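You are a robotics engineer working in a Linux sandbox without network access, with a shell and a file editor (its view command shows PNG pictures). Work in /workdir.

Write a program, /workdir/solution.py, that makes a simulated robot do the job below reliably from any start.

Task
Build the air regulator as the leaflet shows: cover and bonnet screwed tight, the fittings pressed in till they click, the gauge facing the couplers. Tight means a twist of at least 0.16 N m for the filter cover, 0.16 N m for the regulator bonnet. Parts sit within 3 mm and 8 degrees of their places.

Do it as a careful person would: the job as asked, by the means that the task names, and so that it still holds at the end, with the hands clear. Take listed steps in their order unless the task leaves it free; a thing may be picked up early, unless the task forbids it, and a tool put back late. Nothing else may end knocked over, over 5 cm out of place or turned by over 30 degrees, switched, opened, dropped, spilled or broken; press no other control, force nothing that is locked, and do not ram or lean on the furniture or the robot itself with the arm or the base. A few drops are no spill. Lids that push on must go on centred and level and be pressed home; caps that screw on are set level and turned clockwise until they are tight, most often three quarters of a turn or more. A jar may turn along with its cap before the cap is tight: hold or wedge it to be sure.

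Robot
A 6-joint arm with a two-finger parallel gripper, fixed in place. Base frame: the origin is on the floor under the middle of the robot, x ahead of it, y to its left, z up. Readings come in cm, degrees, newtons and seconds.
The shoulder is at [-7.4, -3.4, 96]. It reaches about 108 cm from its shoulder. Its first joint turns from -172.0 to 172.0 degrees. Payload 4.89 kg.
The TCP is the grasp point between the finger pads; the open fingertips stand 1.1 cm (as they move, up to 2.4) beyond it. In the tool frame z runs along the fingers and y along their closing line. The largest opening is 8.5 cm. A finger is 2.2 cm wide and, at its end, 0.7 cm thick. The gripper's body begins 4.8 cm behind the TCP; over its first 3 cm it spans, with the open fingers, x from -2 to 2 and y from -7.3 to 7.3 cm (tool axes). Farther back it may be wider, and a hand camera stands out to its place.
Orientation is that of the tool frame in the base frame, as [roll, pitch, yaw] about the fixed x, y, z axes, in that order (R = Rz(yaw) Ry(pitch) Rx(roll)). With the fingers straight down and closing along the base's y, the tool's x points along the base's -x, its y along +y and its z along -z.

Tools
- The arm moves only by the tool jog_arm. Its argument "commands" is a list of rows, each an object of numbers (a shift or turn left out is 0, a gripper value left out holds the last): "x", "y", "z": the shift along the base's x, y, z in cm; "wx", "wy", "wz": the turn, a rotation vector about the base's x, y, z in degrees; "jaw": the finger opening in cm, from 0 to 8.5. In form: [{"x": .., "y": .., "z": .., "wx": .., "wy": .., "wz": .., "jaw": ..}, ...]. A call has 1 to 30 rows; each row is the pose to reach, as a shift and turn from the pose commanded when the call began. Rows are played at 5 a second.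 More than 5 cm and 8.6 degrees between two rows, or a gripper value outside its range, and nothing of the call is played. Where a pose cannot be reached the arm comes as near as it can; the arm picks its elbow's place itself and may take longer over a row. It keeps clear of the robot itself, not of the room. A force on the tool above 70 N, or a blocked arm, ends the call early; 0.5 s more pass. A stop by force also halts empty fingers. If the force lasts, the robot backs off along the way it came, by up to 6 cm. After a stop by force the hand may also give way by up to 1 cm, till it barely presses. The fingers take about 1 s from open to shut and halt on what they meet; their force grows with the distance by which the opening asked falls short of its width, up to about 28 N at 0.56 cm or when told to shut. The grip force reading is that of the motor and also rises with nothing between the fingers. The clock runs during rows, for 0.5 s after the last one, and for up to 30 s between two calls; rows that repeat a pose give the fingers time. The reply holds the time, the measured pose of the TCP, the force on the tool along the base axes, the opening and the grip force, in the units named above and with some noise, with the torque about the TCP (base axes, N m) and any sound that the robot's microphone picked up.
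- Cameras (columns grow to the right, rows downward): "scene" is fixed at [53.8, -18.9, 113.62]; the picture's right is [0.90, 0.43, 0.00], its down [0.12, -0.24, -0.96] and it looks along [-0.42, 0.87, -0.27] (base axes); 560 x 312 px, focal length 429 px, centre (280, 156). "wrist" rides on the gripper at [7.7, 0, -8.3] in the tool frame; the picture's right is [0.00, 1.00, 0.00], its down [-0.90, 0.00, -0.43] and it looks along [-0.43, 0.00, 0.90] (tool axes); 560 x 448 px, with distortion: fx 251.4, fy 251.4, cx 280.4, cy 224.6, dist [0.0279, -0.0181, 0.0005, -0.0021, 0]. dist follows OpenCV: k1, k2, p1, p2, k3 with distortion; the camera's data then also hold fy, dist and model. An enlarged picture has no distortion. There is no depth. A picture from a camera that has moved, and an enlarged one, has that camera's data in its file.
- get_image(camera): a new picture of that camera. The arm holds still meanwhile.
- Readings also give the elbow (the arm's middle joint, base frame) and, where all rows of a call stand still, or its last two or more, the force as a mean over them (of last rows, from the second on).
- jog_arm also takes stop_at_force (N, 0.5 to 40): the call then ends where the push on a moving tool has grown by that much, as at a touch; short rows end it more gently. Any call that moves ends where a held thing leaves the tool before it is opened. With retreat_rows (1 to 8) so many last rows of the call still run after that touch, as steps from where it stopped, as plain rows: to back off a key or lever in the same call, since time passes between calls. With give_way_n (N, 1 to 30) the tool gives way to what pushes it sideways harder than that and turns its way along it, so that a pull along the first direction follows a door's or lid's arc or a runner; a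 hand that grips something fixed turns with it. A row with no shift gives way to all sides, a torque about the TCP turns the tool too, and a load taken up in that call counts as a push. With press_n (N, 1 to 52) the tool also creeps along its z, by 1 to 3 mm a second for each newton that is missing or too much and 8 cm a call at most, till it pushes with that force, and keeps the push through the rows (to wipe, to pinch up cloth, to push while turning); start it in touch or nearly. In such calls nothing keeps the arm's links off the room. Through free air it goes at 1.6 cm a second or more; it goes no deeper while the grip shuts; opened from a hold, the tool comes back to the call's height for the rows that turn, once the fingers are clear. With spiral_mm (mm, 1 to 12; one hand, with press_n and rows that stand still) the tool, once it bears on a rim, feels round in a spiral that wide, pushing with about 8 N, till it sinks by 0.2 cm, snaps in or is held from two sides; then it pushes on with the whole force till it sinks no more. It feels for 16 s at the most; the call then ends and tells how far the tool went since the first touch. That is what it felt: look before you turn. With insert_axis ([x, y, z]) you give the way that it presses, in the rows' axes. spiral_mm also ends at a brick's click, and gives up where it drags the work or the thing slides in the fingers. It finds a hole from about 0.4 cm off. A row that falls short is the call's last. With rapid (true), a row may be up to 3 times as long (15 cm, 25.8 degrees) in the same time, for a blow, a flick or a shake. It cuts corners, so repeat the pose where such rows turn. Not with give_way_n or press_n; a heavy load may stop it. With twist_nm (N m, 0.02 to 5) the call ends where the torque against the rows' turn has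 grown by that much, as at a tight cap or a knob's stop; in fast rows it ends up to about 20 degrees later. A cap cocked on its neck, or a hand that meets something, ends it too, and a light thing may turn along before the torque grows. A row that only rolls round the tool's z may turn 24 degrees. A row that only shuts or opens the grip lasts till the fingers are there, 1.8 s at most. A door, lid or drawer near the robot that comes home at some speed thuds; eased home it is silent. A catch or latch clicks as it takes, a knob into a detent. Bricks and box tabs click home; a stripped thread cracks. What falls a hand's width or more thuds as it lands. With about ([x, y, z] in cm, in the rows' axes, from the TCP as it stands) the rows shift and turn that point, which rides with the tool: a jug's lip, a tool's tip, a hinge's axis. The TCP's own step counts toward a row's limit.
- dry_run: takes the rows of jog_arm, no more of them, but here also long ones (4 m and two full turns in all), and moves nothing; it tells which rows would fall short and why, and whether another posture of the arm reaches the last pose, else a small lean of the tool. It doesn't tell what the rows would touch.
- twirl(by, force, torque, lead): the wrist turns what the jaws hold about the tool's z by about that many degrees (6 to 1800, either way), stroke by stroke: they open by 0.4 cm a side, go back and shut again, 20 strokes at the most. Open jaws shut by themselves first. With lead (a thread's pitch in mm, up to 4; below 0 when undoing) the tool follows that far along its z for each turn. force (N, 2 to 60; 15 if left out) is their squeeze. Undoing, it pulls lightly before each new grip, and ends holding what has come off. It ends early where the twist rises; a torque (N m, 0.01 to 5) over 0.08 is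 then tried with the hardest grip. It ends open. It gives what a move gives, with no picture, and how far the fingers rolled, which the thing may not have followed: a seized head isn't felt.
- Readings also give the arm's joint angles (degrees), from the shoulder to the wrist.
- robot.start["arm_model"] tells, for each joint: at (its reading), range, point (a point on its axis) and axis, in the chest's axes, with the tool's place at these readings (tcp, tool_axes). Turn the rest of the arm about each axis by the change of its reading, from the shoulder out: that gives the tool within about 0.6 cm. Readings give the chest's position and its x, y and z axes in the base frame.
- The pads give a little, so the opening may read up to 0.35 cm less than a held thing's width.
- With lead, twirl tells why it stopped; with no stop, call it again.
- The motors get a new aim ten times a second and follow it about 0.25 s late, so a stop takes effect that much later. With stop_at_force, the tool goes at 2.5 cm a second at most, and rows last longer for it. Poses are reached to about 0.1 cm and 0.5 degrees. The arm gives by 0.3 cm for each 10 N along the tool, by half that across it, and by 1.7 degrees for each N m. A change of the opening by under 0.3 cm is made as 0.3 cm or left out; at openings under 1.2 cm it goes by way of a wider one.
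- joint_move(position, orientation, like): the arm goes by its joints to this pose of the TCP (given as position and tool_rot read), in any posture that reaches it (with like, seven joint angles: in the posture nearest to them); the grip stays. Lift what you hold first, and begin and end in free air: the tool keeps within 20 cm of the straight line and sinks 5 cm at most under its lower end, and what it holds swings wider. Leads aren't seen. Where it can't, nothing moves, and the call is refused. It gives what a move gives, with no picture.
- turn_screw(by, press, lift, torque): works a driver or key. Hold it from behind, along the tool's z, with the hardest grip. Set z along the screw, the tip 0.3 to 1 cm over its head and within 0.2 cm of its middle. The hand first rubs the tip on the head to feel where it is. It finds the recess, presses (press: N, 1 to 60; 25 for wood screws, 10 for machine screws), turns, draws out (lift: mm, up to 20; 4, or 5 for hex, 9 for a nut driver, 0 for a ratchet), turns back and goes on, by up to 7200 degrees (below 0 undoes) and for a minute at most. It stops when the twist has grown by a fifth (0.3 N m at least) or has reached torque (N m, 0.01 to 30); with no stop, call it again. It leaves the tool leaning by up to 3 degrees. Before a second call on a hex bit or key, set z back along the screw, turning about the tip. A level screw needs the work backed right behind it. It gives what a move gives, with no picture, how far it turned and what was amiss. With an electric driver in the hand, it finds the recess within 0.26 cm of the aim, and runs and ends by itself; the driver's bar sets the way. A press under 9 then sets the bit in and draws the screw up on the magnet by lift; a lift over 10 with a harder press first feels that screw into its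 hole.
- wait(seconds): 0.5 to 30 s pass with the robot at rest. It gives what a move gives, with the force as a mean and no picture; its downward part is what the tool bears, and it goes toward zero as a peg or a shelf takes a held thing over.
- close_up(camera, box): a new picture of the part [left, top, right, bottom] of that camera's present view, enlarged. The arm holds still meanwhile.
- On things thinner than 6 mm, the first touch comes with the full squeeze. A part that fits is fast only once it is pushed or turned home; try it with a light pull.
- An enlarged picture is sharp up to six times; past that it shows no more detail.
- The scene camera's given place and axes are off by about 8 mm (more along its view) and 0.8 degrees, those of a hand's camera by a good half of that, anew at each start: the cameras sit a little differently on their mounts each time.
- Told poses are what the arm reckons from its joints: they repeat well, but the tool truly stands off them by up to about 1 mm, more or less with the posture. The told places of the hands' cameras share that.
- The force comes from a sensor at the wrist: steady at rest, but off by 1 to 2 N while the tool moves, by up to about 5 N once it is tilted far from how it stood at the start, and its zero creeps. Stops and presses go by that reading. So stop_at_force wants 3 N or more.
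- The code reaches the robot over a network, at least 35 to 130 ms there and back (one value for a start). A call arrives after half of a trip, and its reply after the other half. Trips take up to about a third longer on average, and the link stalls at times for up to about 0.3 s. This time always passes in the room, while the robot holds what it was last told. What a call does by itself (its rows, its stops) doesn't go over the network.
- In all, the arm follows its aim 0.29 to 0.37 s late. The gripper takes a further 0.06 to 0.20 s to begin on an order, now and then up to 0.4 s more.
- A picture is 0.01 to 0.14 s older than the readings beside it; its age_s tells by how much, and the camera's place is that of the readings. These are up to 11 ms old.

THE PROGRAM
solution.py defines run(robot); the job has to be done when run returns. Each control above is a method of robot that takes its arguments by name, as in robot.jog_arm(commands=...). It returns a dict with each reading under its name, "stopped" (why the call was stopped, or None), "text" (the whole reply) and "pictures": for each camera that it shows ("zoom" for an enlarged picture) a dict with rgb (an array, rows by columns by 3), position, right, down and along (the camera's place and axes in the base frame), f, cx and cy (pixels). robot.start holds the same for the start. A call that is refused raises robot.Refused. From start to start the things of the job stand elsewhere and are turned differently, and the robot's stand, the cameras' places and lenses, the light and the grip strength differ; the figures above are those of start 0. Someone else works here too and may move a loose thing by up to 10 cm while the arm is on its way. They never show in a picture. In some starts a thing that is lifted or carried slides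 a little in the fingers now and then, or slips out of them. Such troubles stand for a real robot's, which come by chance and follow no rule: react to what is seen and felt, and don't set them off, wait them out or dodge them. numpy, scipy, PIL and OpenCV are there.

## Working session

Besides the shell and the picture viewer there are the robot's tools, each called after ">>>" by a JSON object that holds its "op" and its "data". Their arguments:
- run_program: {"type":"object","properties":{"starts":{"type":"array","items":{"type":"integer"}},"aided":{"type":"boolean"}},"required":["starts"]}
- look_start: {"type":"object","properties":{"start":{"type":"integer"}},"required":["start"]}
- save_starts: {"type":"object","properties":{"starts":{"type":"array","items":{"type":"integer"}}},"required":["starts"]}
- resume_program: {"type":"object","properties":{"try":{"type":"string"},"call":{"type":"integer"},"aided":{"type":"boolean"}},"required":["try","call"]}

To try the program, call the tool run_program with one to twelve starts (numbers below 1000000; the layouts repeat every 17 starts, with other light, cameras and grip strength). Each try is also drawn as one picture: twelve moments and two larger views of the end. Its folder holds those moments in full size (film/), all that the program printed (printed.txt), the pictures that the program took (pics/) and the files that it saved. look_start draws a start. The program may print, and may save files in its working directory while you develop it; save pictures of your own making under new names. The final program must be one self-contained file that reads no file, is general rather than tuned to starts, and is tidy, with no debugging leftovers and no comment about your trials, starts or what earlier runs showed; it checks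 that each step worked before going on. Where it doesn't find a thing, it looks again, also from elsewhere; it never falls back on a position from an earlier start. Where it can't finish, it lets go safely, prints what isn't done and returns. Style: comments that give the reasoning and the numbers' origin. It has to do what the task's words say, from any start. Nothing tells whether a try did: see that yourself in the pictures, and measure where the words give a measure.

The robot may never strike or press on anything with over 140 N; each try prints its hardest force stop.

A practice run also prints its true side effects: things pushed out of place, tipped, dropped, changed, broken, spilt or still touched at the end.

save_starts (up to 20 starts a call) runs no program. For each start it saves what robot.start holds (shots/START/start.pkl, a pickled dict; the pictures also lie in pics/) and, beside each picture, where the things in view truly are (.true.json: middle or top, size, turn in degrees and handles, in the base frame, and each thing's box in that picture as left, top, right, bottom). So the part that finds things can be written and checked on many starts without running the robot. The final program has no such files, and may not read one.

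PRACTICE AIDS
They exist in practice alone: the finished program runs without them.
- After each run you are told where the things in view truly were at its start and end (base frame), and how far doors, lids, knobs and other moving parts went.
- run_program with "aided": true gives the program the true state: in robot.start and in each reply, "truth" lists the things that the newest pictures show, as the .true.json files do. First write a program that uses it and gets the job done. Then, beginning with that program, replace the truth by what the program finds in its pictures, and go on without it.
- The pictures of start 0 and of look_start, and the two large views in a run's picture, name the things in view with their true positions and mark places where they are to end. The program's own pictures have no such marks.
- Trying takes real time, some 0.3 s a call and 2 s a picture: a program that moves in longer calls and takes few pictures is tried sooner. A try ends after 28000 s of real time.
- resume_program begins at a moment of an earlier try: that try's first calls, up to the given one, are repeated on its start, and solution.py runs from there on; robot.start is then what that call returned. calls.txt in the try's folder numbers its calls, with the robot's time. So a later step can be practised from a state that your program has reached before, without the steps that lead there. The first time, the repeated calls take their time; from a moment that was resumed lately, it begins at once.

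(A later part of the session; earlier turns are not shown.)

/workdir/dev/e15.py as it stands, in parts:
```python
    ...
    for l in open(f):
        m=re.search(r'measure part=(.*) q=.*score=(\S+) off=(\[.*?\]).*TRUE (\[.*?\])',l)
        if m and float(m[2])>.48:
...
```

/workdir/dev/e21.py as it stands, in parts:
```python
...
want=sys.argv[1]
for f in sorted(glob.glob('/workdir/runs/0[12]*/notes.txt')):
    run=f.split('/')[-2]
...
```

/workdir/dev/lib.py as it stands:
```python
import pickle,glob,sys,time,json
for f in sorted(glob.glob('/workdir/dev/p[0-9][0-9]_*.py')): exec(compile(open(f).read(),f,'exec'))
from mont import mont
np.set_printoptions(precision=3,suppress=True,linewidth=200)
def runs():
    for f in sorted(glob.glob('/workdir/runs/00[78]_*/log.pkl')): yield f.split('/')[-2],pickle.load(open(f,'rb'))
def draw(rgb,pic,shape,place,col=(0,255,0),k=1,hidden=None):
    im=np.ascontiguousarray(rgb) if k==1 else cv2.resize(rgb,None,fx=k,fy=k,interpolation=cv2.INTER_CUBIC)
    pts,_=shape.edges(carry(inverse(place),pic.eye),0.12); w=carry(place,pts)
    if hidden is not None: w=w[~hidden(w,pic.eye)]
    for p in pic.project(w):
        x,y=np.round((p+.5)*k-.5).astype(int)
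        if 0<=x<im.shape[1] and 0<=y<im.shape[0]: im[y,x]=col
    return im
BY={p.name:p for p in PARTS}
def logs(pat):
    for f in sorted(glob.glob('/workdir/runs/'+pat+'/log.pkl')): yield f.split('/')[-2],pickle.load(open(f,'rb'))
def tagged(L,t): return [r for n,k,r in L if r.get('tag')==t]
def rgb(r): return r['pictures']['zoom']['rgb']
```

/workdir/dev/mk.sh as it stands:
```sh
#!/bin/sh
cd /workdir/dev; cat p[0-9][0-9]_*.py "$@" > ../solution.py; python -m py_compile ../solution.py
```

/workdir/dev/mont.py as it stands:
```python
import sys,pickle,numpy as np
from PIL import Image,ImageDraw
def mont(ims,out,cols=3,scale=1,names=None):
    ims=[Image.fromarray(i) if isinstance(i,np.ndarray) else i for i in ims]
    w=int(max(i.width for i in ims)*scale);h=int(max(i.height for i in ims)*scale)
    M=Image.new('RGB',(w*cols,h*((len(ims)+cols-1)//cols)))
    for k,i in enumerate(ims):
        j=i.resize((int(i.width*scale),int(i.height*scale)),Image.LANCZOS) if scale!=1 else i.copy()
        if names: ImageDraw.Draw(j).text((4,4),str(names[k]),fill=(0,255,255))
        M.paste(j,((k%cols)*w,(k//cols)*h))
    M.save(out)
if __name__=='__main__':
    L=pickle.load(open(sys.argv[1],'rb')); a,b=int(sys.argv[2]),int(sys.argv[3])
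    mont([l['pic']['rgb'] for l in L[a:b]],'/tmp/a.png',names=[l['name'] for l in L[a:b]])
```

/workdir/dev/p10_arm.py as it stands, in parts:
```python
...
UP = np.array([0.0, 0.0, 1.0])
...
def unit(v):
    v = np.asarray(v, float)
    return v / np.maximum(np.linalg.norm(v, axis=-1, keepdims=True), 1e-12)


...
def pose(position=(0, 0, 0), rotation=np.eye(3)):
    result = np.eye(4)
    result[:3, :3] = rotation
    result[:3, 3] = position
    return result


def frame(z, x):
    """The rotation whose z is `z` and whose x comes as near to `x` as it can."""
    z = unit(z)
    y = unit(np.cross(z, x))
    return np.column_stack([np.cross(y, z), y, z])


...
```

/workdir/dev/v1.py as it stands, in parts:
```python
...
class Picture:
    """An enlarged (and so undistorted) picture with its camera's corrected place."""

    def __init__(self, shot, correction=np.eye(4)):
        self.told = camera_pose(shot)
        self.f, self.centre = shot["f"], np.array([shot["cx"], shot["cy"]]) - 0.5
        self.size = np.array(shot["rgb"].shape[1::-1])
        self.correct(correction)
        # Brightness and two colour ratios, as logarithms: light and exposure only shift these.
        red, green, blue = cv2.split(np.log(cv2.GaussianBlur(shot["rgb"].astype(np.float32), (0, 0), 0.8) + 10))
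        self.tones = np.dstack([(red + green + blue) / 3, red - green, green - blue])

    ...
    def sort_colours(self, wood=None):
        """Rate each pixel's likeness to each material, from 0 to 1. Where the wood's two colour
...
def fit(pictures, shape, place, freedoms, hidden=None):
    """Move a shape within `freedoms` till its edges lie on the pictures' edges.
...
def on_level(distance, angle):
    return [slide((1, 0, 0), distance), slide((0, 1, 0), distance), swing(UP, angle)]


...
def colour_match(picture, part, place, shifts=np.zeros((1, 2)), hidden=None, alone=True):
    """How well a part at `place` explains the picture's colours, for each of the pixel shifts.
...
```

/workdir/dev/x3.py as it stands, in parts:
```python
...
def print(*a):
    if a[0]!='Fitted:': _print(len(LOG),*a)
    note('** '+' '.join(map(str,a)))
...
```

View /tmp/a.png

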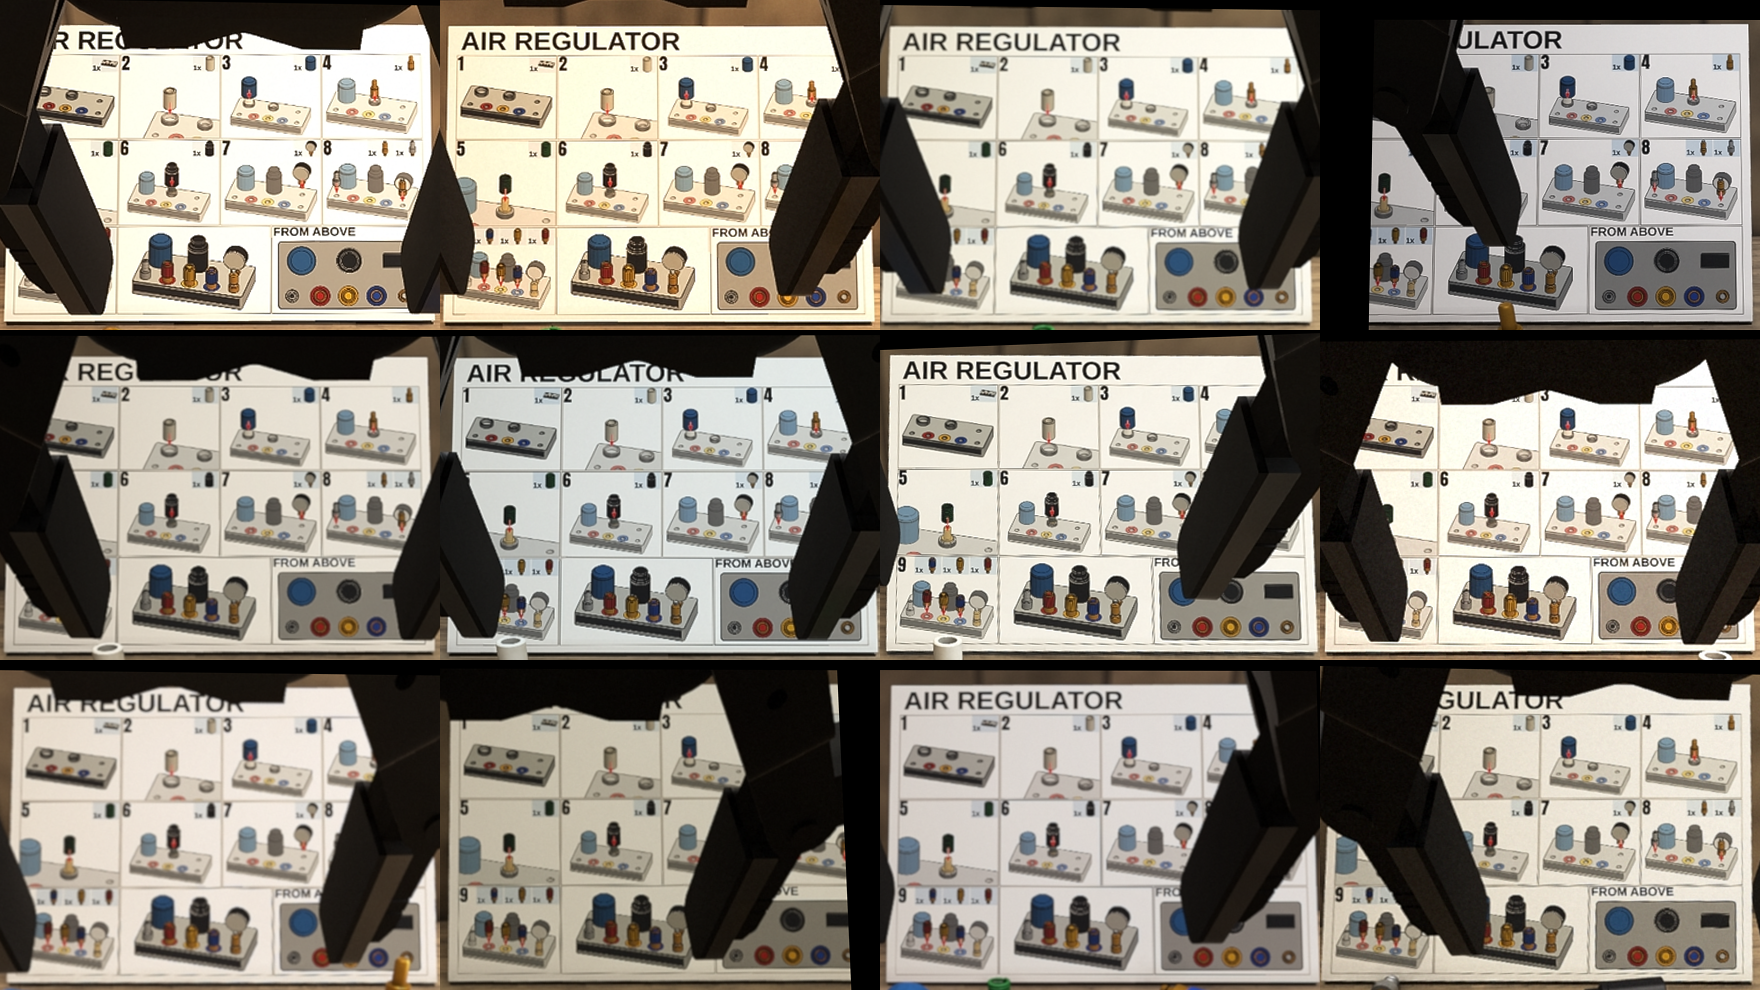

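>>> {"op": "run_program", "data": {"starts": [50,51,52,53,54,55,56,57,58,59]}}

```text
start 50: the program ran to its end; ended at 769 s after 330 calls; force stops 0; side effects: none; picture: runs/030_start50/film.png
truly, at the start (base frame, cm): filter element middle [45.7, 69.0, 76.0], turned 144.0 degrees; valve plunger middle [20.1, 50.4, 76.5], turned 146.0 degrees; coil spring middle [32.1, 75.1, 75.5], turned -93.0 degrees; hose nipple middle [17.3, 96.7, 74.9], turned -91.0 degrees; red coupler middle [7.2, 71.7, 75.1], turned 17.0 degrees; yellow coupler middle [27.7, 83.7, 75.1], turned -17.0 degrees; blue coupler middle [61.9, 60.7, 75.1], turned -57.0 degrees; safety valve middle [45.2, 58.3, 74.9], turned 167.0 degrees; pressure gauge middle [47.4, 36.3, 75.1], turned -39.0 degrees; filter cover middle [16.8, 61.4, 76.1], turned -74.0 degrees; regulator bonnet middle [51.9, 63.3, 75.9], turned -127.0 degrees; wooden stand middle [40.0, 50.6, 75.1], turned -45.0 degrees; cylinder liner middle [72.1, 26.2, 76.5], turned -45.0 degrees
truly, at the end (base frame, cm): hose nipple middle [17.5, 71.5, 77.9], turned 150.0 degrees; red coupler middle [20.4, 68.6, 78.0], turned 164.0 degrees; yellow coupler middle [23.3, 65.7, 78.0], turned -164.0 degrees; blue coupler middle [26.1, 62.8, 78.0], turned -149.0 degrees; safety valve middle [29.1, 59.9, 78.3], turned -56.0 degrees; pressure gauge middle [32.0, 64.3, 78.9], turned -45.0 degrees; filter cover middle [22.1, 74.2, 79.5], turned -147.0 degrees; regulator bonnet middle [27.1, 69.2, 80.0], turned -108.0 degrees; regulator block middle [25.4, 67.9, 75.9], turned -45.0 degrees; wooden stand middle [40.0, 50.6, 75.1], turned -45.0 degrees; leaflet middle [49.4, 92.1, 87.3], turned -43.0 degrees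; wooden stand middle [8.1, 82.4, 75.1], turned -45.0 degrees
Fitted: filter element
Fitted: filter cover
Fitted: valve plunger
Fitted: coil spring
Fitted: regulator bonnet
Fitted: pressure gauge
Fitted: safety valve
Fitted: hose nipple
Fitted: blue coupler
Fitted: yellow coupler
Fitted: red coupler
The regulator is built.

start 51: the program ran to its end; ended at 1107 s after 500 calls; force stops 0; side effects: none; picture: runs/030_start51/film.png
truly, at the start (base frame, cm): filter element middle [35.2, 72.1, 76.0], turned 110.0 degrees; valve plunger middle [32.9, 65.3, 76.5], turned 16.0 degrees; coil spring middle [41.6, 71.1, 75.5], turned -76.0 degrees; hose nipple middle [9.4, 70.8, 74.9], turned -164.0 degrees; red coupler middle [13.7, 76.9, 75.1], turned 119.0 degrees; yellow coupler middle [-0.3, 71.5, 75.1], turned 148.0 degrees; blue coupler middle [5.5, 58.8, 75.1], turned 26.0 degrees; safety valve middle [26.1, 73.7, 74.9], turned -106.0 degrees; pressure gauge middle [21.1, 48.5, 75.1], turned -109.0 degrees; filter cover middle [22.7, 87.4, 76.1], turned 0.0 degrees; regulator bonnet middle [47.1, 54.2, 75.9], turned -6.0 degrees; regulator block middle [21.9, 64.3, 75.9], turned -45.0 degrees; wooden stand middle [36.4, 47.0, 75.1], turned -45.0 degrees
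truly, at the end (base frame, cm): hose nipple middle [14.0, 68.0, 77.9], turned 132.0 degrees; red coupler middle [16.9, 65.1, 78.0], turned 163.0 degrees; yellow coupler middle [19.8, 62.2, 78.0], turned -150.0 degrees; blue coupler middle [22.7, 59.3, 78.0], turned -149.0 degrees; safety valve middle [25.6, 56.4, 78.3], turned -47.0 degrees; pressure gauge middle [28.5, 60.7, 78.9], turned -45.0 degrees; filter cover middle [18.6, 70.6, 79.5], turned -4.0 degrees; regulator bonnet middle [23.6, 65.7, 80.0], turned -21.0 degrees; regulator block middle [22.0, 64.3, 75.9], turned -45.0 degrees; wooden stand middle [36.4, 47.0, 75.1], turned -45.0 degrees; leaflet middle [40.7, 91.4, 87.3], turned -45.0 degrees; wooden stand middle [4.6, 78.8, 75.1], turned -45.0 degrees
Fitted: filter element
Fitted: filter cover
Fitted: valve plunger
Fitted: coil spring
Fitted: regulator bonnet
Trouble: the pressure gauge slipped out of the fingers
Trouble: the pressure gauge was not found
Trouble: the pressure gauge was not found
Fitted: pressure gauge
Fitted: safety valve
Trouble: the hose nipple is no longer where it was
Fitted: hose nipple
Fitted: blue coupler
Fitted: yellow coupler
Fitted: red coupler
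The regulator is built.

start 52: the program ran to its end; ended at 780 s after 345 calls; force stops 0; side effects: none; picture: runs/030_start52/film.png
truly, at the start (base frame, cm): filter element middle [44.8, 53.5, 76.0], turned 35.0 degrees; valve plunger middle [79.0, 7.5, 76.5], turned 119.0 degrees; coil spring middle [51.8, 4.2, 75.5], turned -79.0 degrees; hose nipple middle [64.3, 58.7, 74.9], turned -84.0 degrees; red coupler middle [74.1, 44.8, 75.1], turned 136.0 degrees; yellow coupler middle [71.1, 28.3, 75.1], turned -60.0 degrees; blue coupler middle [69.8, -4.6, 75.1], turned -92.0 degrees; safety valve middle [48.1, 10.8, 74.9], turned 153.0 degrees; pressure gauge middle [76.5, 17.3, 75.1], turned 111.0 degrees; filter cover middle [75.4, 36.5, 76.1], turned -116.0 degrees; regulator bonnet middle [45.7, -3.3, 75.9], turned 130.0 degrees; regulator block middle [61.0, 25.0, 75.9], turned -90.0 degrees; wooden stand middle [59.0, 2.5, 75.1], turned -90.0 degrees; wooden stand middle [59.0, 47.5, 75.1], turned -90.0 degrees
truly, at the end (base frame, cm): hose nipple middle [57.9, 33.2, 77.9], turned 97.0 degrees; red coupler middle [57.9, 29.1, 78.0], turned 164.0 degrees; yellow coupler middle [57.9, 25.0, 78.0], turned 161.0 degrees; blue coupler middle [57.9, 20.9, 78.0], turned 156.0 degrees; safety valve middle [57.9, 16.8, 78.3], turned -108.0 degrees; pressure gauge middle [63.1, 17.9, 78.9], turned -90.0 degrees; filter cover middle [63.1, 31.9, 79.5], turned 124.0 degrees; regulator bonnet middle [63.1, 24.9, 80.0], turned -113.0 degrees; wooden stand middle [59.0, 2.5, 75.1], turned -90.0 degrees; regulator block middle [61.0, 25.1, 75.9], turned -90.0 degrees; leaflet middle [96.1, 21.0, 87.3], turned -95.0 degrees; wooden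 stand middle [59.0, 47.5, 75.1], turned -90.0 degrees
Fitted: filter element
Fitted: filter cover
Fitted: valve plunger
Fitted: coil spring
Fitted: regulator bonnet
Fitted: pressure gauge
Fitted: safety valve
Fitted: hose nipple
Fitted: blue coupler
Fitted: yellow coupler
Fitted: red coupler
The regulator is built.

start 53: the program ran to its end; ended at 804 s after 339 calls; force stops 0; side effects: none; picture: runs/030_start53/film.png
truly, at the start (base frame, cm): filter element middle [64.9, 12.1, 76.0], turned -52.0 degrees; valve plunger middle [63.1, -14.3, 76.5], turned -80.0 degrees; coil spring middle [62.5, -5.3, 75.5], turned -115.0 degrees; hose nipple middle [71.9, 9.9, 74.9], turned 118.0 degrees; red coupler middle [55.2, 47.7, 75.1], turned -72.0 degrees; yellow coupler middle [42.2, 21.5, 75.1], turned 73.0 degrees; blue coupler middle [70.2, -0.5, 75.1], turned 86.0 degrees; safety valve middle [46.9, -1.8, 74.9], turned 44.0 degrees; pressure gauge middle [54.8, -27.3, 75.1], turned -88.0 degrees; filter cover middle [34.4, 32.2, 76.1], turned 146.0 degrees; regulator bonnet middle [72.3, -28.7, 75.9], turned -157.0 degrees; regulator block middle [56.0, 10.0, 75.9], turned -90.0 degrees; wooden stand middle [54.0, 32.5, 75.1], turned -90.0 degrees; wooden stand middle [54.0, -12.5, 75.1], turned -90.0 degrees; leaflet middle [88.6, -1.5, 87.3], turned -92.0 degrees
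truly, at the end (base frame, cm): hose nipple middle [53.1, 18.4, 77.9], turned -117.0 degrees; red coupler middle [53.0, 14.3, 78.0], turned 112.0 degrees; yellow coupler middle [52.8, 10.2, 78.0], turned 156.0 degrees; blue coupler middle [52.6, 6.1, 78.0], turned 145.0 degrees; safety valve middle [52.5, 2.0, 78.3], turned -110.0 degrees; pressure gauge middle [57.7, 2.8, 78.9], turned -92.0 degrees; filter cover middle [58.3, 16.8, 79.5], turned -163.0 degrees; regulator bonnet middle [58.0, 9.8, 80.0], turned 149.0 degrees; wooden stand middle [54.0, -12.5, 75.1], turned -90.0 degrees; regulator block middle [55.9, 10.1, 75.9], turned -92.0 degrees; leaflet middle [88.6, -1.5, 87.3], turned -92.0 degrees; wooden stand middle [54.0, 32.5, 75.1], turned -90.0 degrees
Fitted: filter element
Fitted: filter cover
Fitted: valve plunger
Fitted: coil spring
Fitted: regulator bonnet
Fitted: pressure gauge
Fitted: safety valve
Fitted: hose nipple
Fitted: blue coupler
Fitted: yellow coupler
Fitted: red coupler
The regulator is built.

start 54: the program ran to its end; ended at 918 s after 423 calls; force stops 0; side effects: none; picture: runs/030_start54/film.png
truly, at the start (base frame, cm): filter element middle [28.1, 97.2, 76.0], turned -69.0 degrees; valve plunger middle [36.6, 45.0, 76.5], turned -98.0 degrees; coil spring middle [37.8, 77.4, 75.5], turned 7.0 degrees; hose nipple middle [10.7, 66.1, 74.9], turned 21.0 degrees; red coupler middle [20.3, 89.1, 75.1], turned -117.0 degrees; yellow coupler middle [42.7, 63.6, 75.1], turned -116.0 degrees; blue coupler middle [49.6, 66.1, 75.1], turned 88.0 degrees; safety valve middle [66.5, 50.5, 74.9], turned -24.0 degrees; pressure gauge middle [53.6, 48.1, 75.1], turned 90.0 degrees; filter cover middle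 [29.5, 78.7, 76.1], turned 49.0 degrees; regulator bonnet middle [47.2, 56.3, 75.9], turned -20.0 degrees; wooden stand middle [11.7, 78.8, 75.1], turned -45.0 degrees
truly, at the end (base frame, cm): hose nipple middle [21.0, 67.9, 77.9], turned 144.0 degrees; red coupler middle [23.9, 65.0, 78.0], turned 154.0 degrees; yellow coupler middle [26.8, 62.1, 78.0], turned -164.0 degrees; blue coupler middle [29.7, 59.2, 78.0], turned -158.0 degrees; safety valve middle [32.6, 56.3, 78.3], turned 88.0 degrees; pressure gauge middle [35.5, 60.7, 78.9], turned -45.0 degrees; filter cover middle [25.6, 70.6, 79.5], turned -2.0 degrees; regulator bonnet middle [30.6, 65.7, 80.0], turned -31.0 degrees; wooden stand middle [43.5, 47.0, 75.1], turned -45.0 degrees; regulator block middle [29.0, 64.3, 75.9], turned -45.0 degrees; leaflet middle [55.1, 81.1, 87.3], turned -45.0 degrees; wooden stand middle [11.7, 78.8, 75.1], turned -45.0 degrees
Fitted: filter element
Fitted: filter cover
Fitted: valve plunger
Fitted: coil spring
Fitted: regulator bonnet
Fitted: pressure gauge
Trouble: the safety valve slipped out of the fingers
Fitted: safety valve
Trouble: the fingers missed the hose nipple
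Fitted: hose nipple
Fitted: blue coupler
Fitted: yellow coupler
Fitted: red coupler
The regulator is built.

start 55: the program ran to its end; ended at 977 s after 449 calls; force stops 0; side effects: none; picture: runs/030_start55/film.png
truly, at the start (base frame, cm): filter element middle [13.2, 95.1, 76.0], turned 8.0 degrees; valve plunger middle [28.6, 43.6, 76.5], turned 22.0 degrees; coil spring middle [50.7, 37.0, 75.5], turned -111.0 degrees; hose nipple middle [22.8, 90.6, 74.9], turned 29.0 degrees; red coupler middle [35.4, 80.5, 75.1], turned -172.0 degrees; yellow coupler middle [18.5, 84.2, 75.1], turned -137.0 degrees; blue coupler middle [48.5, 63.0, 75.1], turned -72.0 degrees; safety valve middle [38.3, 69.9, 74.9], turned 128.0 degrees; pressure gauge middle [41.7, 28.4, 75.1], turned 171.0 degrees; filter cover middle [6.1, 68.5, 76.1], turned 141.0 degrees; regulator bonnet middle [25.5, 34.7, 75.9], turned -50.0 degrees; wooden stand middle [43.5, 47.0, 75.1], turned -45.0 degrees; regulator block middle [29.0, 64.3, 75.9], turned -45.0 degrees
truly, at the end (base frame, cm): hose nipple middle [21.1, 68.7, 77.9], turned 155.0 degrees; red coupler middle [23.8, 65.6, 78.0], turned 171.0 degrees; yellow coupler middle [26.4, 62.5, 78.0], turned 167.0 degrees; blue coupler middle [29.1, 59.4, 78.0], turned -152.0 degrees; safety valve middle [31.8, 56.3, 78.3], turned -56.0 degrees; pressure gauge middle [35.1, 60.4, 78.9], turned -49.0 degrees; filter cover middle [25.9, 71.0, 79.5], turned 149.0 degrees; regulator bonnet middle [30.5, 65.7, 80.0], turned -106.0 degrees; regulator block middle [28.8, 64.5, 75.9], turned -49.0 degrees; wooden stand middle [43.5, 47.0, 75.1], turned -45.0 degrees; leaflet middle [50.0, 89.7, 87.3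], turned -40.0 degrees; wooden stand middle [11.7, 78.8, 75.1], turned -45.0 degrees
Trouble: the filter element is no longer where it was
Trouble: the filter element is no longer where it was
Trouble: the filter element is no longer where it was
Trouble: the filter element is no longer where it was
Trouble: the filter element is no longer where it was
Trouble: the filter element is no longer where it was
Trouble: the filter element is no longer where it was
Fitted: filter element
Fitted: filter cover
Fitted: valve plunger
Fitted: coil spring
Fitted: regulator bonnet
Fitted: pressure gauge
Trouble: the safety valve slipped out of the fingers
Fitted: safety valve
Fitted: hose nipple
Fitted: blue coupler
Fitted: yellow coupler
Fitted: red coupler
The regulator is built.

start 56: the program ran to its end; ended at 770 s after 340 calls; force stops 0; side effects: none; picture: runs/030_start56/film.png
truly, at the start (base frame, cm): filter element middle [37.8, 42.7, 76.0], turned 30.0 degrees; valve plunger middle [40.1, 64.9, 76.5], turned 163.0 degrees; coil spring middle [60.8, 25.7, 75.5], turned -32.0 degrees; hose nipple middle [40.1, 84.2, 75.0], turned -38.0 degrees; red coupler middle [8.2, 72.5, 75.1], turned 89.0 degrees; yellow coupler middle [27.5, 48.3, 75.1], turned -101.0 degrees; blue coupler middle [59.0, 44.2, 75.1], turned -35.0 degrees; safety valve middle [42.6, 35.4, 74.9], turned -173.0 degrees; pressure gauge middle [57.9, 53.1, 75.1], turned -140.0 degrees; filter cover middle [32.0, 75.3, 76.1], turned 50.0 degrees; regulator bonnet middle [50.0, 63.9, 75.9], turned 141.0 degrees; wooden stand middle [54.1, 36.4, 75.1], turned -45.0 degrees; cylinder liner middle [86.3, 12.0, 76.5], turned -45.0 degrees
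truly, at the end (base frame, cm): hose nipple middle [31.7, 57.5, 77.9], turned -67.0 degrees; red coupler middle [34.5, 54.5, 78.0], turned 164.0 degrees; yellow coupler middle [37.4, 51.6, 78.0], turned -175.0 degrees; blue coupler middle [40.2, 48.6, 78.0], turned -156.0 degrees; safety valve middle [43.1, 45.7, 78.3], turned -54.0 degrees; pressure gauge middle [46.1, 50.0, 78.9], turned -46.0 degrees; filter cover middle [36.4, 60.1, 79.5], turned 126.0 degrees; regulator bonnet middle [41.3, 55.0, 80.0], turned -47.0 degrees; wooden stand middle [54.1, 36.4, 75.1], turned -45.0 degrees; regulator block middle [39.6, 53.7, 75.9], turned -46.0 degrees; leaflet middle [58.2, 82.0, 87.3], turned -52.0 degrees; wooden stand middle [22.3, 68.2, 75.1], turned -45.0 degrees
Fitted: filter element
Fitted: filter cover
Fitted: valve plunger
Fitted: coil spring
Fitted: regulator bonnet
Fitted: pressure gauge
Fitted: safety valve
Fitted: hose nipple
Fitted: blue coupler
Fitted: yellow coupler
Fitted: red coupler
The regulator is built.

start 57: the program ran to its end; ended at 788 s after 340 calls; force stops 0; side effects: none; picture: runs/030_start57/film.png
truly, at the start (base frame, cm): filter element middle [35.5, 72.8, 76.0], turned -152.0 degrees; valve plunger middle [25.6, 54.9, 76.5], turned -56.0 degrees; coil spring middle [39.3, 67.6, 75.5], turned 95.0 degrees; hose nipple middle [24.3, 78.9, 74.9], turned 15.0 degrees; red coupler middle [26.3, 62.5, 75.1], turned -45.0 degrees; yellow coupler middle [13.3, 54.0, 75.1], turned 73.0 degrees; blue coupler middle [66.8, 46.6, 75.1], turned 106.0 degrees; safety valve middle [58.3, 53.8, 74.9], turned 139.0 degrees; pressure gauge middle [66.2, 27.3, 75.1], turned 144.0 degrees; filter cover middle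 [20.4, 48.9, 76.1], turned -49.0 degrees; regulator bonnet middle [49.4, 25.7, 75.9], turned 80.0 degrees; wooden stand middle [54.1, 36.4, 75.1], turned -45.0 degrees; regulator block middle [39.6, 53.7, 75.9], turned -45.0 degrees
truly, at the end (base frame, cm): hose nipple middle [31.7, 57.5, 77.9], turned 130.0 degrees; red coupler middle [34.6, 54.6, 78.0], turned -175.0 degrees; yellow coupler middle [37.4, 51.6, 78.0], turned -159.0 degrees; blue coupler middle [40.3, 48.7, 78.0], turned -169.0 degrees; safety valve middle [43.1, 45.7, 78.3], turned -47.0 degrees; pressure gauge middle [46.1, 50.0, 78.9], turned -46.0 degrees; filter cover middle [36.4, 60.1, 79.5], turned -179.0 degrees; regulator bonnet middle [41.3, 55.1, 80.0], turned -50.0 degrees; wooden stand middle [54.1, 36.4, 75.1], turned -45.0 degrees; regulator block middle [39.6, 53.8, 75.9], turned -46.0 degrees; leaflet middle [64.5, 76.6, 87.3], turned -43.0 degrees; wooden stand middle [21.3, 70.8, 75.1], turned -50.0 degrees
Fitted: filter element
Fitted: filter cover
Fitted: valve plunger
Fitted: coil spring
Fitted: regulator bonnet
Fitted: pressure gauge
Fitted: safety valve
Fitted: hose nipple
Fitted: blue coupler
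Fitted: yellow coupler
Fitted: red coupler
The regulator is built.

start 58: the program ran to its end; ended at 856 s after 379 calls; force stops 0; side effects: none; picture: runs/030_start58/film.png
truly, at the start (base frame, cm): filter element middle [75.8, 27.8, 76.0], turned -136.0 degrees; valve plunger middle [46.4, 36.2, 76.5], turned -175.0 degrees; coil spring middle [64.1, 25.1, 75.5], turned 5.0 degrees; hose nipple middle [69.0, 33.9, 74.9], turned -162.0 degrees; red coupler middle [75.7, 47.9, 75.1], turned -163.0 degrees; yellow coupler middle [64.5, 40.1, 75.1], turned -117.0 degrees; blue coupler middle [69.2, 16.4, 75.1], turned -5.0 degrees; safety valve middle [44.0, 19.8, 74.9], turned 144.0 degrees; pressure gauge middle [64.4, 5.7, 75.1], turned -123.0 degrees; filter cover middle [73.6, 41.1, 76.1], turned -42.0 degrees; regulator bonnet middle [74.1, 8.8, 75.9], turned 7.0 degrees; regulator block middle [56.0, 25.0, 75.9], turned -90.0 degrees; wooden stand middle [54.0, 2.5, 75.1], turned -90.0 degrees; wooden stand middle [54.0, 47.5, 75.1], turned -90.0 degrees; leaflet middle [91.5, 22.6, 87.3], turned -93.0 degrees
truly, at the end (base frame, cm): hose nipple middle [53.1, 33.3, 77.9], turned 108.0 degrees; red coupler middle [53.1, 29.2, 78.0], turned 161.0 degrees; yellow coupler middle [53.0, 25.1, 78.0], turned 164.0 degrees; blue coupler middle [52.9, 21.0, 78.0], turned 170.0 degrees; safety valve middle [52.9, 16.9, 78.3], turned -102.0 degrees; pressure gauge middle [58.1, 17.8, 78.9], turned -91.0 degrees; filter cover middle [58.3, 31.8, 79.5], turned 19.0 degrees; regulator bonnet middle [58.2, 24.8, 80.0], turned -58.0 degrees; regulator block middle [56.1, 25.0, 75.9], turned -91.0 degrees; wooden stand middle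 [54.0, 2.5, 75.1], turned -90.0 degrees; leaflet middle [91.5, 22.6, 87.3], turned -93.0 degrees; wooden stand middle [54.0, 47.5, 75.1], turned -90.0 degrees
Fitted: filter element
Fitted: filter cover
Fitted: valve plunger
Fitted: coil spring
Fitted: regulator bonnet
Fitted: pressure gauge
Fitted: safety valve
Fitted: hose nipple
Fitted: blue coupler
Fitted: yellow coupler
Fitted: red coupler
The regulator is built.

start 59: the program ran to its end; ended at 797 s after 347 calls; force stops 0; side effects: none; picture: runs/030_start59/film.png
truly, at the start (base frame, cm): filter element middle [20.7, 75.7, 76.0], turned -17.0 degrees; valve plunger middle [26.2, 68.4, 76.5], turned -56.0 degrees; coil spring middle [57.4, 38.7, 75.5], turned -168.0 degrees; hose nipple middle [26.8, 75.4, 74.9], turned -130.0 degrees; red coupler middle [37.6, 63.8, 75.1], turned -50.0 degrees; yellow coupler middle [37.2, 77.3, 75.1], turned 80.0 degrees; blue coupler middle [32.3, 41.2, 75.1], turned -93.0 degrees; safety valve middle [49.9, 48.3, 74.9], turned -48.0 degrees; pressure gauge middle [22.6, 47.7, 75.1], turned 65.0 degrees; filter cover middle [0.0, 63.1, 76.1], turned 42.0 degrees; regulator bonnet middle [57.7, 50.0, 75.9], turned -160.0 degrees; cylinder liner middle [79.2, 12.0, 76.5], turned -45.0 degrees; wooden stand middle [47.0, 36.4, 75.1], turned -45.0 degrees; valve plate middle [88.4, 6.4, 74.5], turned -48.0 degrees
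truly, at the end (base frame, cm): hose nipple middle [24.7, 57.7, 77.9], turned 137.0 degrees; red coupler middle [27.5, 54.7, 78.0], turned 162.0 degrees; yellow coupler middle [30.3, 51.6, 78.0], turned -163.0 degrees; blue coupler middle [33.0, 48.6, 78.0], turned -155.0 degrees; safety valve middle [35.8, 45.6, 78.3], turned -36.0 degrees; pressure gauge middle [39.0, 49.9, 78.9], turned -47.0 degrees; filter cover middle [29.5, 60.2, 79.5], turned 130.0 degrees; regulator bonnet middle [34.2, 55.0, 80.0], turned -35.0 degrees; wooden stand middle [47.0, 36.4, 75.1], turned -45.0 degrees; regulator block middle [32.5, 53.7, 75.9], turned -47.0 degrees; leaflet middle [54.3, 82.6, 87.3], turned -46.0 degrees; wooden stand middle [15.2, 68.2, 75.1], turned -45.0 degrees
Fitted: filter element
Fitted: filter cover
Fitted: valve plunger
Fitted: coil spring
Fitted: regulator bonnet
Fitted: pressure gauge
Fitted: safety valve
Fitted: hose nipple
Fitted: blue coupler
Fitted: yellow coupler
Fitted: red coupler
The regulator is built.
```

```bash
cd /workdir/dev; ./mk.sh x3.py; rm -f /tmp/a.png; ls ../runs/030_start55/pics | head -50 | tr '\n' ' '; grep -h -o "wooden stand.*" ../runs/025_start40/printed.txt | head -2; python - <<'EOF'
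from lib import *
d=pickle.load(open('/workdir/runs/025_start40/log2.pkl','rb'))
print([(i,t['centre'],t['yaw']) for i,(n,k,r) in enumerate(d['log'][:6]) for t in r.get('truth') or [] if t['name']=='wooden stand'][:4])
fs=sorted(glob.glob('/workdir/runs/030_start55/pics/*.png')+glob.glob('/workdir/runs/030_start55/pics/*.jpg'))
print(len(fs))
ims=[cv2.resize(cv2.imread(f),(300,240)) for f in fs[14:34]]
cv2.imwrite('/tmp/a.png',np.vstack([np.hstack(ims[i:i+5]) for i in range(0,20,5)]))
EOF
```

```text
000_scene.json 000_scene.png 000_wrist.json 000_wrist.png 002_zoom.json 002_zoom.png 005_zoom.json 005_zoom.png 007_zoom.json 007_zoom.png 010_zoom.json 010_zoom.png 012_zoom.json 012_zoom.png 015_zoom.json 015_zoom.png 017_zoom.json 017_zoom.png 020_zoom.json 020_zoom.png 022_zoom.json 022_zoom.png 024_zoom.json 024_zoom.png 027_zoom.json 027_zoom.png 030_zoom.json 030_zoom.png 032_zoom.json 032_zoom.png 035_zoom.json 035_zoom.png 037_zoom.json 037_zoom.png 040_zoom.json 040_zoom.png 042_zoom.json 042_zoom.png 044_zoom.json 044_zoom.png 047_zoom.json 047_zoom.png 049_zoom.json 049_zoom.png 051_zoom.json 051_zoom.png 054_zoom.json 054_zoom.png 056_zoom.json 056_zoom.png [(2, [21.3, 70.8, 75.1], -50.0), (2, [54.1, 36.4, 75.1], -45.0), (3, [21.3, 70.8, 75.1], -50.0), (3, [54.1, 36.4, 75.1], -45.0)]
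154
```

View /tmp/a.png

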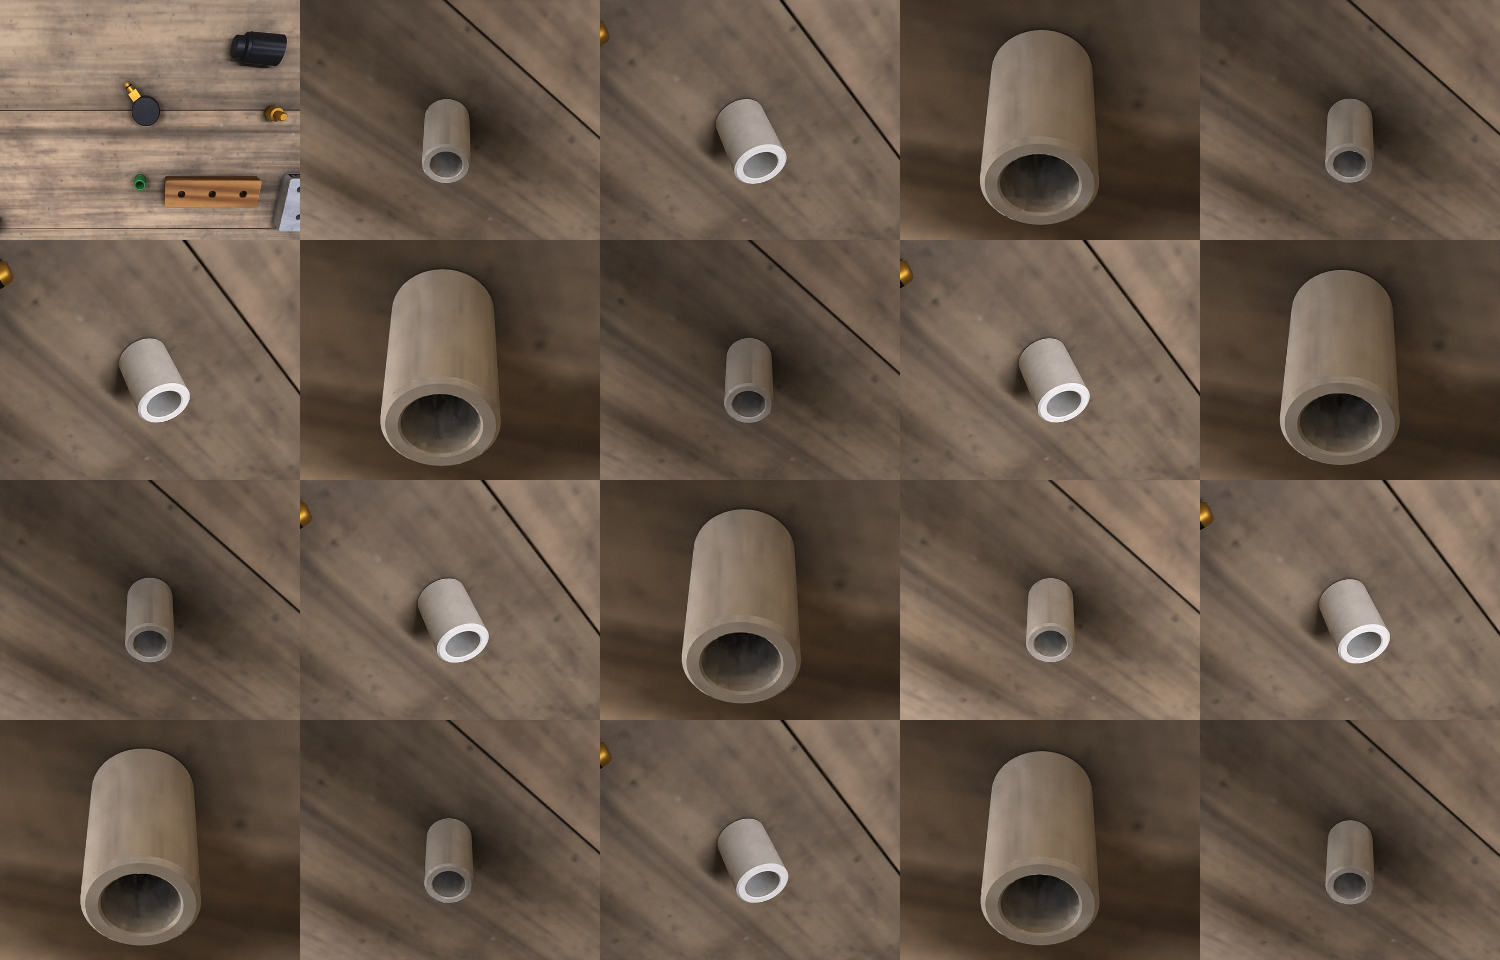

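>>> {"op": "run_program", "data": {"starts": [51,54,55], "aided": true}}

```text
start 51: the program ran to its end; ended at 851 s after 391 calls; force stops 0; side effects: none; picture: runs/031_start51/film.png
truly, at the start (base frame, cm): filter element middle [35.2, 72.1, 76.0], turned 110.0 degrees; valve plunger middle [32.9, 65.3, 76.5], turned 16.0 degrees; coil spring middle [41.6, 71.1, 75.5], turned -76.0 degrees; hose nipple middle [9.4, 70.8, 74.9], turned -164.0 degrees; red coupler middle [13.7, 76.9, 75.1], turned 119.0 degrees; yellow coupler middle [-0.3, 71.5, 75.1], turned 148.0 degrees; blue coupler middle [5.5, 58.8, 75.1], turned 26.0 degrees; safety valve middle [26.1, 73.7, 74.9], turned -106.0 degrees; pressure gauge middle [21.1, 48.5, 75.1], turned -109.0 degrees; filter cover middle [22.7, 87.4, 76.1], turned 0.0 degrees; regulator bonnet middle [47.1, 54.2, 75.9], turned -6.0 degrees; regulator block middle [21.9, 64.3, 75.9], turned -45.0 degrees; wooden stand middle [36.4, 47.0, 75.1], turned -45.0 degrees
truly, at the end (base frame, cm): hose nipple middle [13.9, 68.0, 77.9], turned 180.0 degrees; red coupler middle [16.8, 65.1, 78.0], turned 153.0 degrees; yellow coupler middle [19.7, 62.2, 78.0], turned -150.0 degrees; blue coupler middle [22.6, 59.3, 78.0], turned -149.0 degrees; safety valve middle [25.5, 56.4, 78.3], turned 178.0 degrees; pressure gauge middle [28.5, 60.8, 78.9], turned -45.0 degrees; filter cover middle [18.6, 70.7, 79.5], turned -4.0 degrees; regulator bonnet middle [23.6, 65.7, 80.0], turned -12.0 degrees; regulator block middle [21.9, 64.4, 75.9], turned -45.0 degrees; wooden stand middle [36.4, 47.0, 75.1], turned -45.0 degrees; leaflet middle [40.7, 91.4, 87.3], turned -45.0 degrees; wooden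 stand middle [4.6, 78.8, 75.1], turned -45.0 degrees
213 Trouble: the safety valve slipped out of the fingers
391 The regulator is built.
cpu 78 calls 391

start 54: the program ran to its end; ended at 862 s after 378 calls; force stops 0; side effects: none; picture: runs/031_start54/film.png
truly, at the start (base frame, cm): filter element middle [28.1, 97.2, 76.0], turned -69.0 degrees; valve plunger middle [36.6, 45.0, 76.5], turned -98.0 degrees; coil spring middle [37.8, 77.4, 75.5], turned 7.0 degrees; hose nipple middle [10.7, 66.1, 74.9], turned 21.0 degrees; red coupler middle [20.3, 89.1, 75.1], turned -117.0 degrees; yellow coupler middle [42.7, 63.6, 75.1], turned -116.0 degrees; blue coupler middle [49.6, 66.1, 75.1], turned 88.0 degrees; safety valve middle [66.5, 50.5, 74.9], turned -24.0 degrees; pressure gauge middle [53.6, 48.1, 75.1], turned 90.0 degrees; filter cover middle [29.5, 78.7, 76.1], turned 49.0 degrees; regulator bonnet middle [47.2, 56.3, 75.9], turned -20.0 degrees; wooden stand middle [11.7, 78.8, 75.1], turned -45.0 degrees
truly, at the end (base frame, cm): hose nipple middle [20.9, 68.4, 77.9], turned 129.0 degrees; red coupler middle [23.5, 65.3, 78.0], turned -139.0 degrees; yellow coupler middle [26.2, 62.2, 78.0], turned -153.0 degrees; blue coupler middle [28.8, 59.1, 78.0], turned 164.0 degrees; safety valve middle [31.5, 55.9, 78.3], turned -41.0 degrees; pressure gauge middle [34.8, 60.1, 78.9], turned -50.0 degrees; filter cover middle [25.7, 70.7, 79.5], turned -2.0 degrees; regulator bonnet middle [30.3, 65.4, 80.0], turned -22.0 degrees; wooden stand middle [43.5, 47.0, 75.1], turned -45.0 degrees; regulator block middle [28.5, 64.2, 75.9], turned -50.0 degrees; leaflet middle [55.1, 81.1, 87.3], turned -45.0 degrees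; wooden stand middle [11.7, 78.8, 75.1], turned -45.0 degrees
273 Trouble: the blue coupler slipped out of the fingers
378 The regulator is built.
cpu 83 calls 378

start 55: the program ran to its end; ended at 127 s after 86 calls; force stops 0; side effects: none; picture: runs/031_start55/film.png
truly, at the start (base frame, cm): filter element middle [13.2, 95.1, 76.0], turned 8.0 degrees; valve plunger middle [28.6, 43.6, 76.5], turned 22.0 degrees; coil spring middle [50.7, 37.0, 75.5], turned -111.0 degrees; hose nipple middle [22.8, 90.6, 74.9], turned 29.0 degrees; red coupler middle [35.4, 80.5, 75.1], turned -172.0 degrees; yellow coupler middle [18.5, 84.2, 75.1], turned -137.0 degrees; blue coupler middle [48.5, 63.0, 75.1], turned -72.0 degrees; safety valve middle [38.3, 69.9, 74.9], turned 128.0 degrees; pressure gauge middle [41.7, 28.4, 75.1], turned 171.0 degrees; filter cover middle [6.1, 68.5, 76.1], turned 141.0 degrees; regulator bonnet middle [25.5, 34.7, 75.9], turned -50.0 degrees; wooden stand middle [43.5, 47.0, 75.1], turned -45.0 degrees; regulator block middle [29.0, 64.3, 75.9], turned -45.0 degrees
truly, at the end (base frame, cm): filter element middle [13.2, 95.1, 76.0], turned 8.0 degrees; valve plunger middle [28.6, 43.6, 76.5], turned 22.0 degrees; coil spring middle [50.7, 37.0, 75.5], turned -111.0 degrees; hose nipple middle [22.8, 90.6, 74.9], turned 29.0 degrees; red coupler middle [35.4, 80.5, 75.1], turned -172.0 degrees; yellow coupler middle [18.5, 84.2, 75.1], turned -137.0 degrees; blue coupler middle [48.5, 63.0, 75.1], turned -72.0 degrees; safety valve middle [38.3, 69.9, 74.9], turned 128.0 degrees; pressure gauge middle [41.7, 28.4, 75.1], turned 171.0 degrees; filter cover middle [6.1, 68.5, 76.1], turned 141.0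 degrees; regulator bonnet middle [25.5, 34.7, 75.9], turned -50.0 degrees; wooden stand middle [11.7, 78.8, 75.1], turned -45.0 degrees; regulator block middle [29.0, 64.3, 75.9], turned -45.0 degrees; leaflet middle [50.0, 89.7, 87.3], turned -40.0 degrees
32 Trouble: the filter element is no longer where it was
38 Trouble: the filter element is no longer where it was
44 Trouble: the filter element is no longer where it was
50 Trouble: the filter element is no longer where it was
56 Trouble: the filter element is no longer where it was
62 Trouble: the filter element is no longer where it was
68 Trouble: the filter element is no longer where it was
74 Trouble: the filter element is no longer where it was
80 Trouble: the filter element is no longer where it was
86 Trouble: the filter element is no longer where it was
86 Stopped: the filter element is no longer where it was
86 Not done: filter element, filter cover, valve plunger, coil spring, regulator bonnet, pressure gauge, safety valve, hose nipple, blue coupler, yellow coupler, red coupler
cpu 29 calls 86
```

```bash
cd /workdir/dev; cat > e22.py <<'EOF'
from lib import *
import re
rows=[]
for f in sorted(glob.glob('/workdir/runs/0[123]*/notes.txt')):
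    run=f.split('/')[-2]
    if run[:3]<'016': continue
    ls=[l for l in open(f) if ' hover ' in l]
    ls=[l for l in ls if 'filter element' in l or float(re.search(r'score=(\S+)',l)[1])<0.66]
    if not ls: continue
    d=pickle.load(open(f.replace('notes.txt','log2.pkl'),'rb')); L=d['log']
    for l in ls[:3] if run=='031_start55' else ls:
        m=re.search(r'hover part=(.*) score=(\S+).*place=@(\[.*?\]) z(\[.*?\]).*err (\[.*\])',l); i=int(l.split()[0]); part=BY[m[1]]
        p=Picture(L[i-1][2]['pictures']['zoom'],d['correction']); p.sort_colours(d['wood'])
        z=unit(eval(m[4])); pl=pose(eval(m[3]),frame(z,(1,0,0) if abs(z[2])>.9 else -UP))
        pl,q=fit([p],part,pl,on_level(.1,2)[:2]); 
        rows.append((float(m[2]),q,colour_match(p,part,pl)[0],m[1],run,np.linalg.norm(eval(m[5]))))
for r in sorted(rows)[:34]: print('score %.2f q %.2f match %.2f %s %s err %.1f'%r)
print('min q of true ones',sorted(round(r[1],2) for r in rows if r[5]<0.6)[:10])
EOF
python e22.py; ls ../runs/030_start51/pics | grep png | wc -l; awk 'NR>=165 && NR<=200' ../runs/030_start51/calls.txt | tr '\n' ';'
```

```text
score -0.03 q 0.09 match -0.08 filter cover 026_start46 err 5.5
score -0.00 q 0.00 match -0.00 filter element 027_start32 err 6.4
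score -0.00 q 0.00 match -0.00 filter element 026_start45 err 5.1
score 0.00 q 0.00 match 0.00 filter element 016_start21 err 8.5
score 0.01 q 0.00 match 0.01 coil spring 020_start29 err 7.0
score 0.01 q 0.04 match -0.00 filter cover 026_start43 err 6.3
score 0.03 q 0.04 match 0.03 filter element 016_start25 err 5.2
score 0.32 q 0.77 match 0.09 filter element 031_start55 err 0.2
score 0.33 q 0.79 match 0.10 filter element 031_start55 err 0.2
score 0.34 q 0.79 match 0.12 filter element 031_start55 err 0.2
score 0.42 q 0.73 match 0.25 filter element 025_start32 err 0.2
score 0.42 q 0.74 match 0.25 filter element 027_start32 err 0.3
score 0.44 q 0.76 match 0.26 filter element 025_start32 err 0.2
score 0.48 q 0.75 match 0.34 filter element 025_start32 err 0.3
score 0.51 q 0.83 match 0.34 filter element 020_start28 err 0.1
score 0.56 q 0.81 match 0.44 filter element 027_start32 err 0.4
score 0.57 q 0.66 match 0.53 hose nipple 031_start51 err 0.1
score 0.59 q 0.72 match 0.53 hose nipple 024_start34 err 0.1
score 0.62 q 0.77 match 0.48 filter element 024_start33 err 0.0
score 0.62 q 0.84 match 0.49 filter element 020_start26 err 0.1
score 0.63 q 0.69 match 0.60 hose nipple 016_start25 err 0.1
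score 0.63 q 0.73 match 0.57 filter element 024_start38 err 0.1
score 0.64 q 0.82 match 0.55 pressure gauge 026_start43 err 0.1
score 0.64 q 0.82 match 0.54 filter element 016_start25 err 0.1
score 0.65 q 0.60 match 0.68 hose nipple 026_start47 err 0.1
score 0.65 q 0.69 match 0.63 hose nipple 016_start25 err 0.0
score 0.65 q 0.73 match 0.61 hose nipple 025_start39 err 0.1
score 0.67 q 0.80 match 0.52 filter element 025_start40 err 0.1
score 0.68 q 0.81 match 0.65 filter element 026_start48 err 0.1
score 0.68 q 0.82 match 0.50 filter element 026_start43 err 0.1
score 0.69 q 0.76 match 0.69 filter element 025_start36 err 0.1
score 0.69 q 0.84 match 0.66 filter element 026_start42 err 0.1
score 0.69 q 0.85 match 0.65 filter element 027_start42 err 0.1
score 0.69 q 0.85 match 0.65 filter element 028_start42 err 0.0
min q of true ones [0.6, 0.66, 0.69, 0.69, 0.72, 0.73, 0.73, 0.73, 0.73, 0.73]
184
165 446.5 s close_up;166 447.5 s jog_arm;167 450.8 s jog_arm;168 452.6 s jog_arm;169 452.7 s close_up;170 454.2 s jog_arm;171 457.7 s jog_arm;172 457.8 s close_up;173 459.7 s jog_arm;174 459.8 s close_up;175 464.0 s jog_arm;176 464.1 s close_up;177 466.1 s jog_arm;178 466.1 s close_up;179 478.0 s jog_arm;180 478.1 s close_up;181 480.0 s jog_arm;182 480.1 s close_up;183 483.7 s jog_arm;184 483.8 s close_up;185 486.5 s jog_arm;186 486.6 s close_up;187 488.9 s jog_arm;188 489.0 s close_up;189 491.8 s jog_arm;190 491.8 s close_up;191 494.8 s jog_arm;192 494.8 s close_up;193 497.4 s jog_arm;194 497.5 s close_up;195 507.5 s jog_arm;196 507.6 s close_up;197 509.3 s jog_arm;198 509.4 s close_up;199 515.6 s jog_arm;200 515.6 s close_up;
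```

```bash
cd /workdir/dev; rm -f /tmp/b.png; cat > e23.py <<'EOF'
from lib import *
run=sys.argv[1]; a,b=int(sys.argv[2]),int(sys.argv[3]); st=int(sys.argv[4]) if len(sys.argv)>4 else 1
calls=[int(l.split()[0]) for l in open('/workdir/runs/%s/calls.txt'%run) if 'close_up' in l]
fs=sorted(glob.glob('/workdir/runs/%s/pics/*zoom.png'%run))
ims=[]
for c,f in list(zip(calls,fs)):
    if a<=c<=b:
        im=cv2.resize(cv2.imread(f),(260,208)); cv2.putText(im,'%d %s'%(c,f.split('/')[-1][:3]),(3,14),0,.5,(0,255,255),1); ims.append(im)
ims=ims[::st]; ims+=[0*ims[0]]*(-len(ims)%6)
cv2.imwrite('/tmp/b.png',np.vstack([np.hstack(ims[i:i+6]) for i in range(0,len(ims),6)]))
EOF
python e23.py 030_start51 160 225
```

```text
(no output)
```

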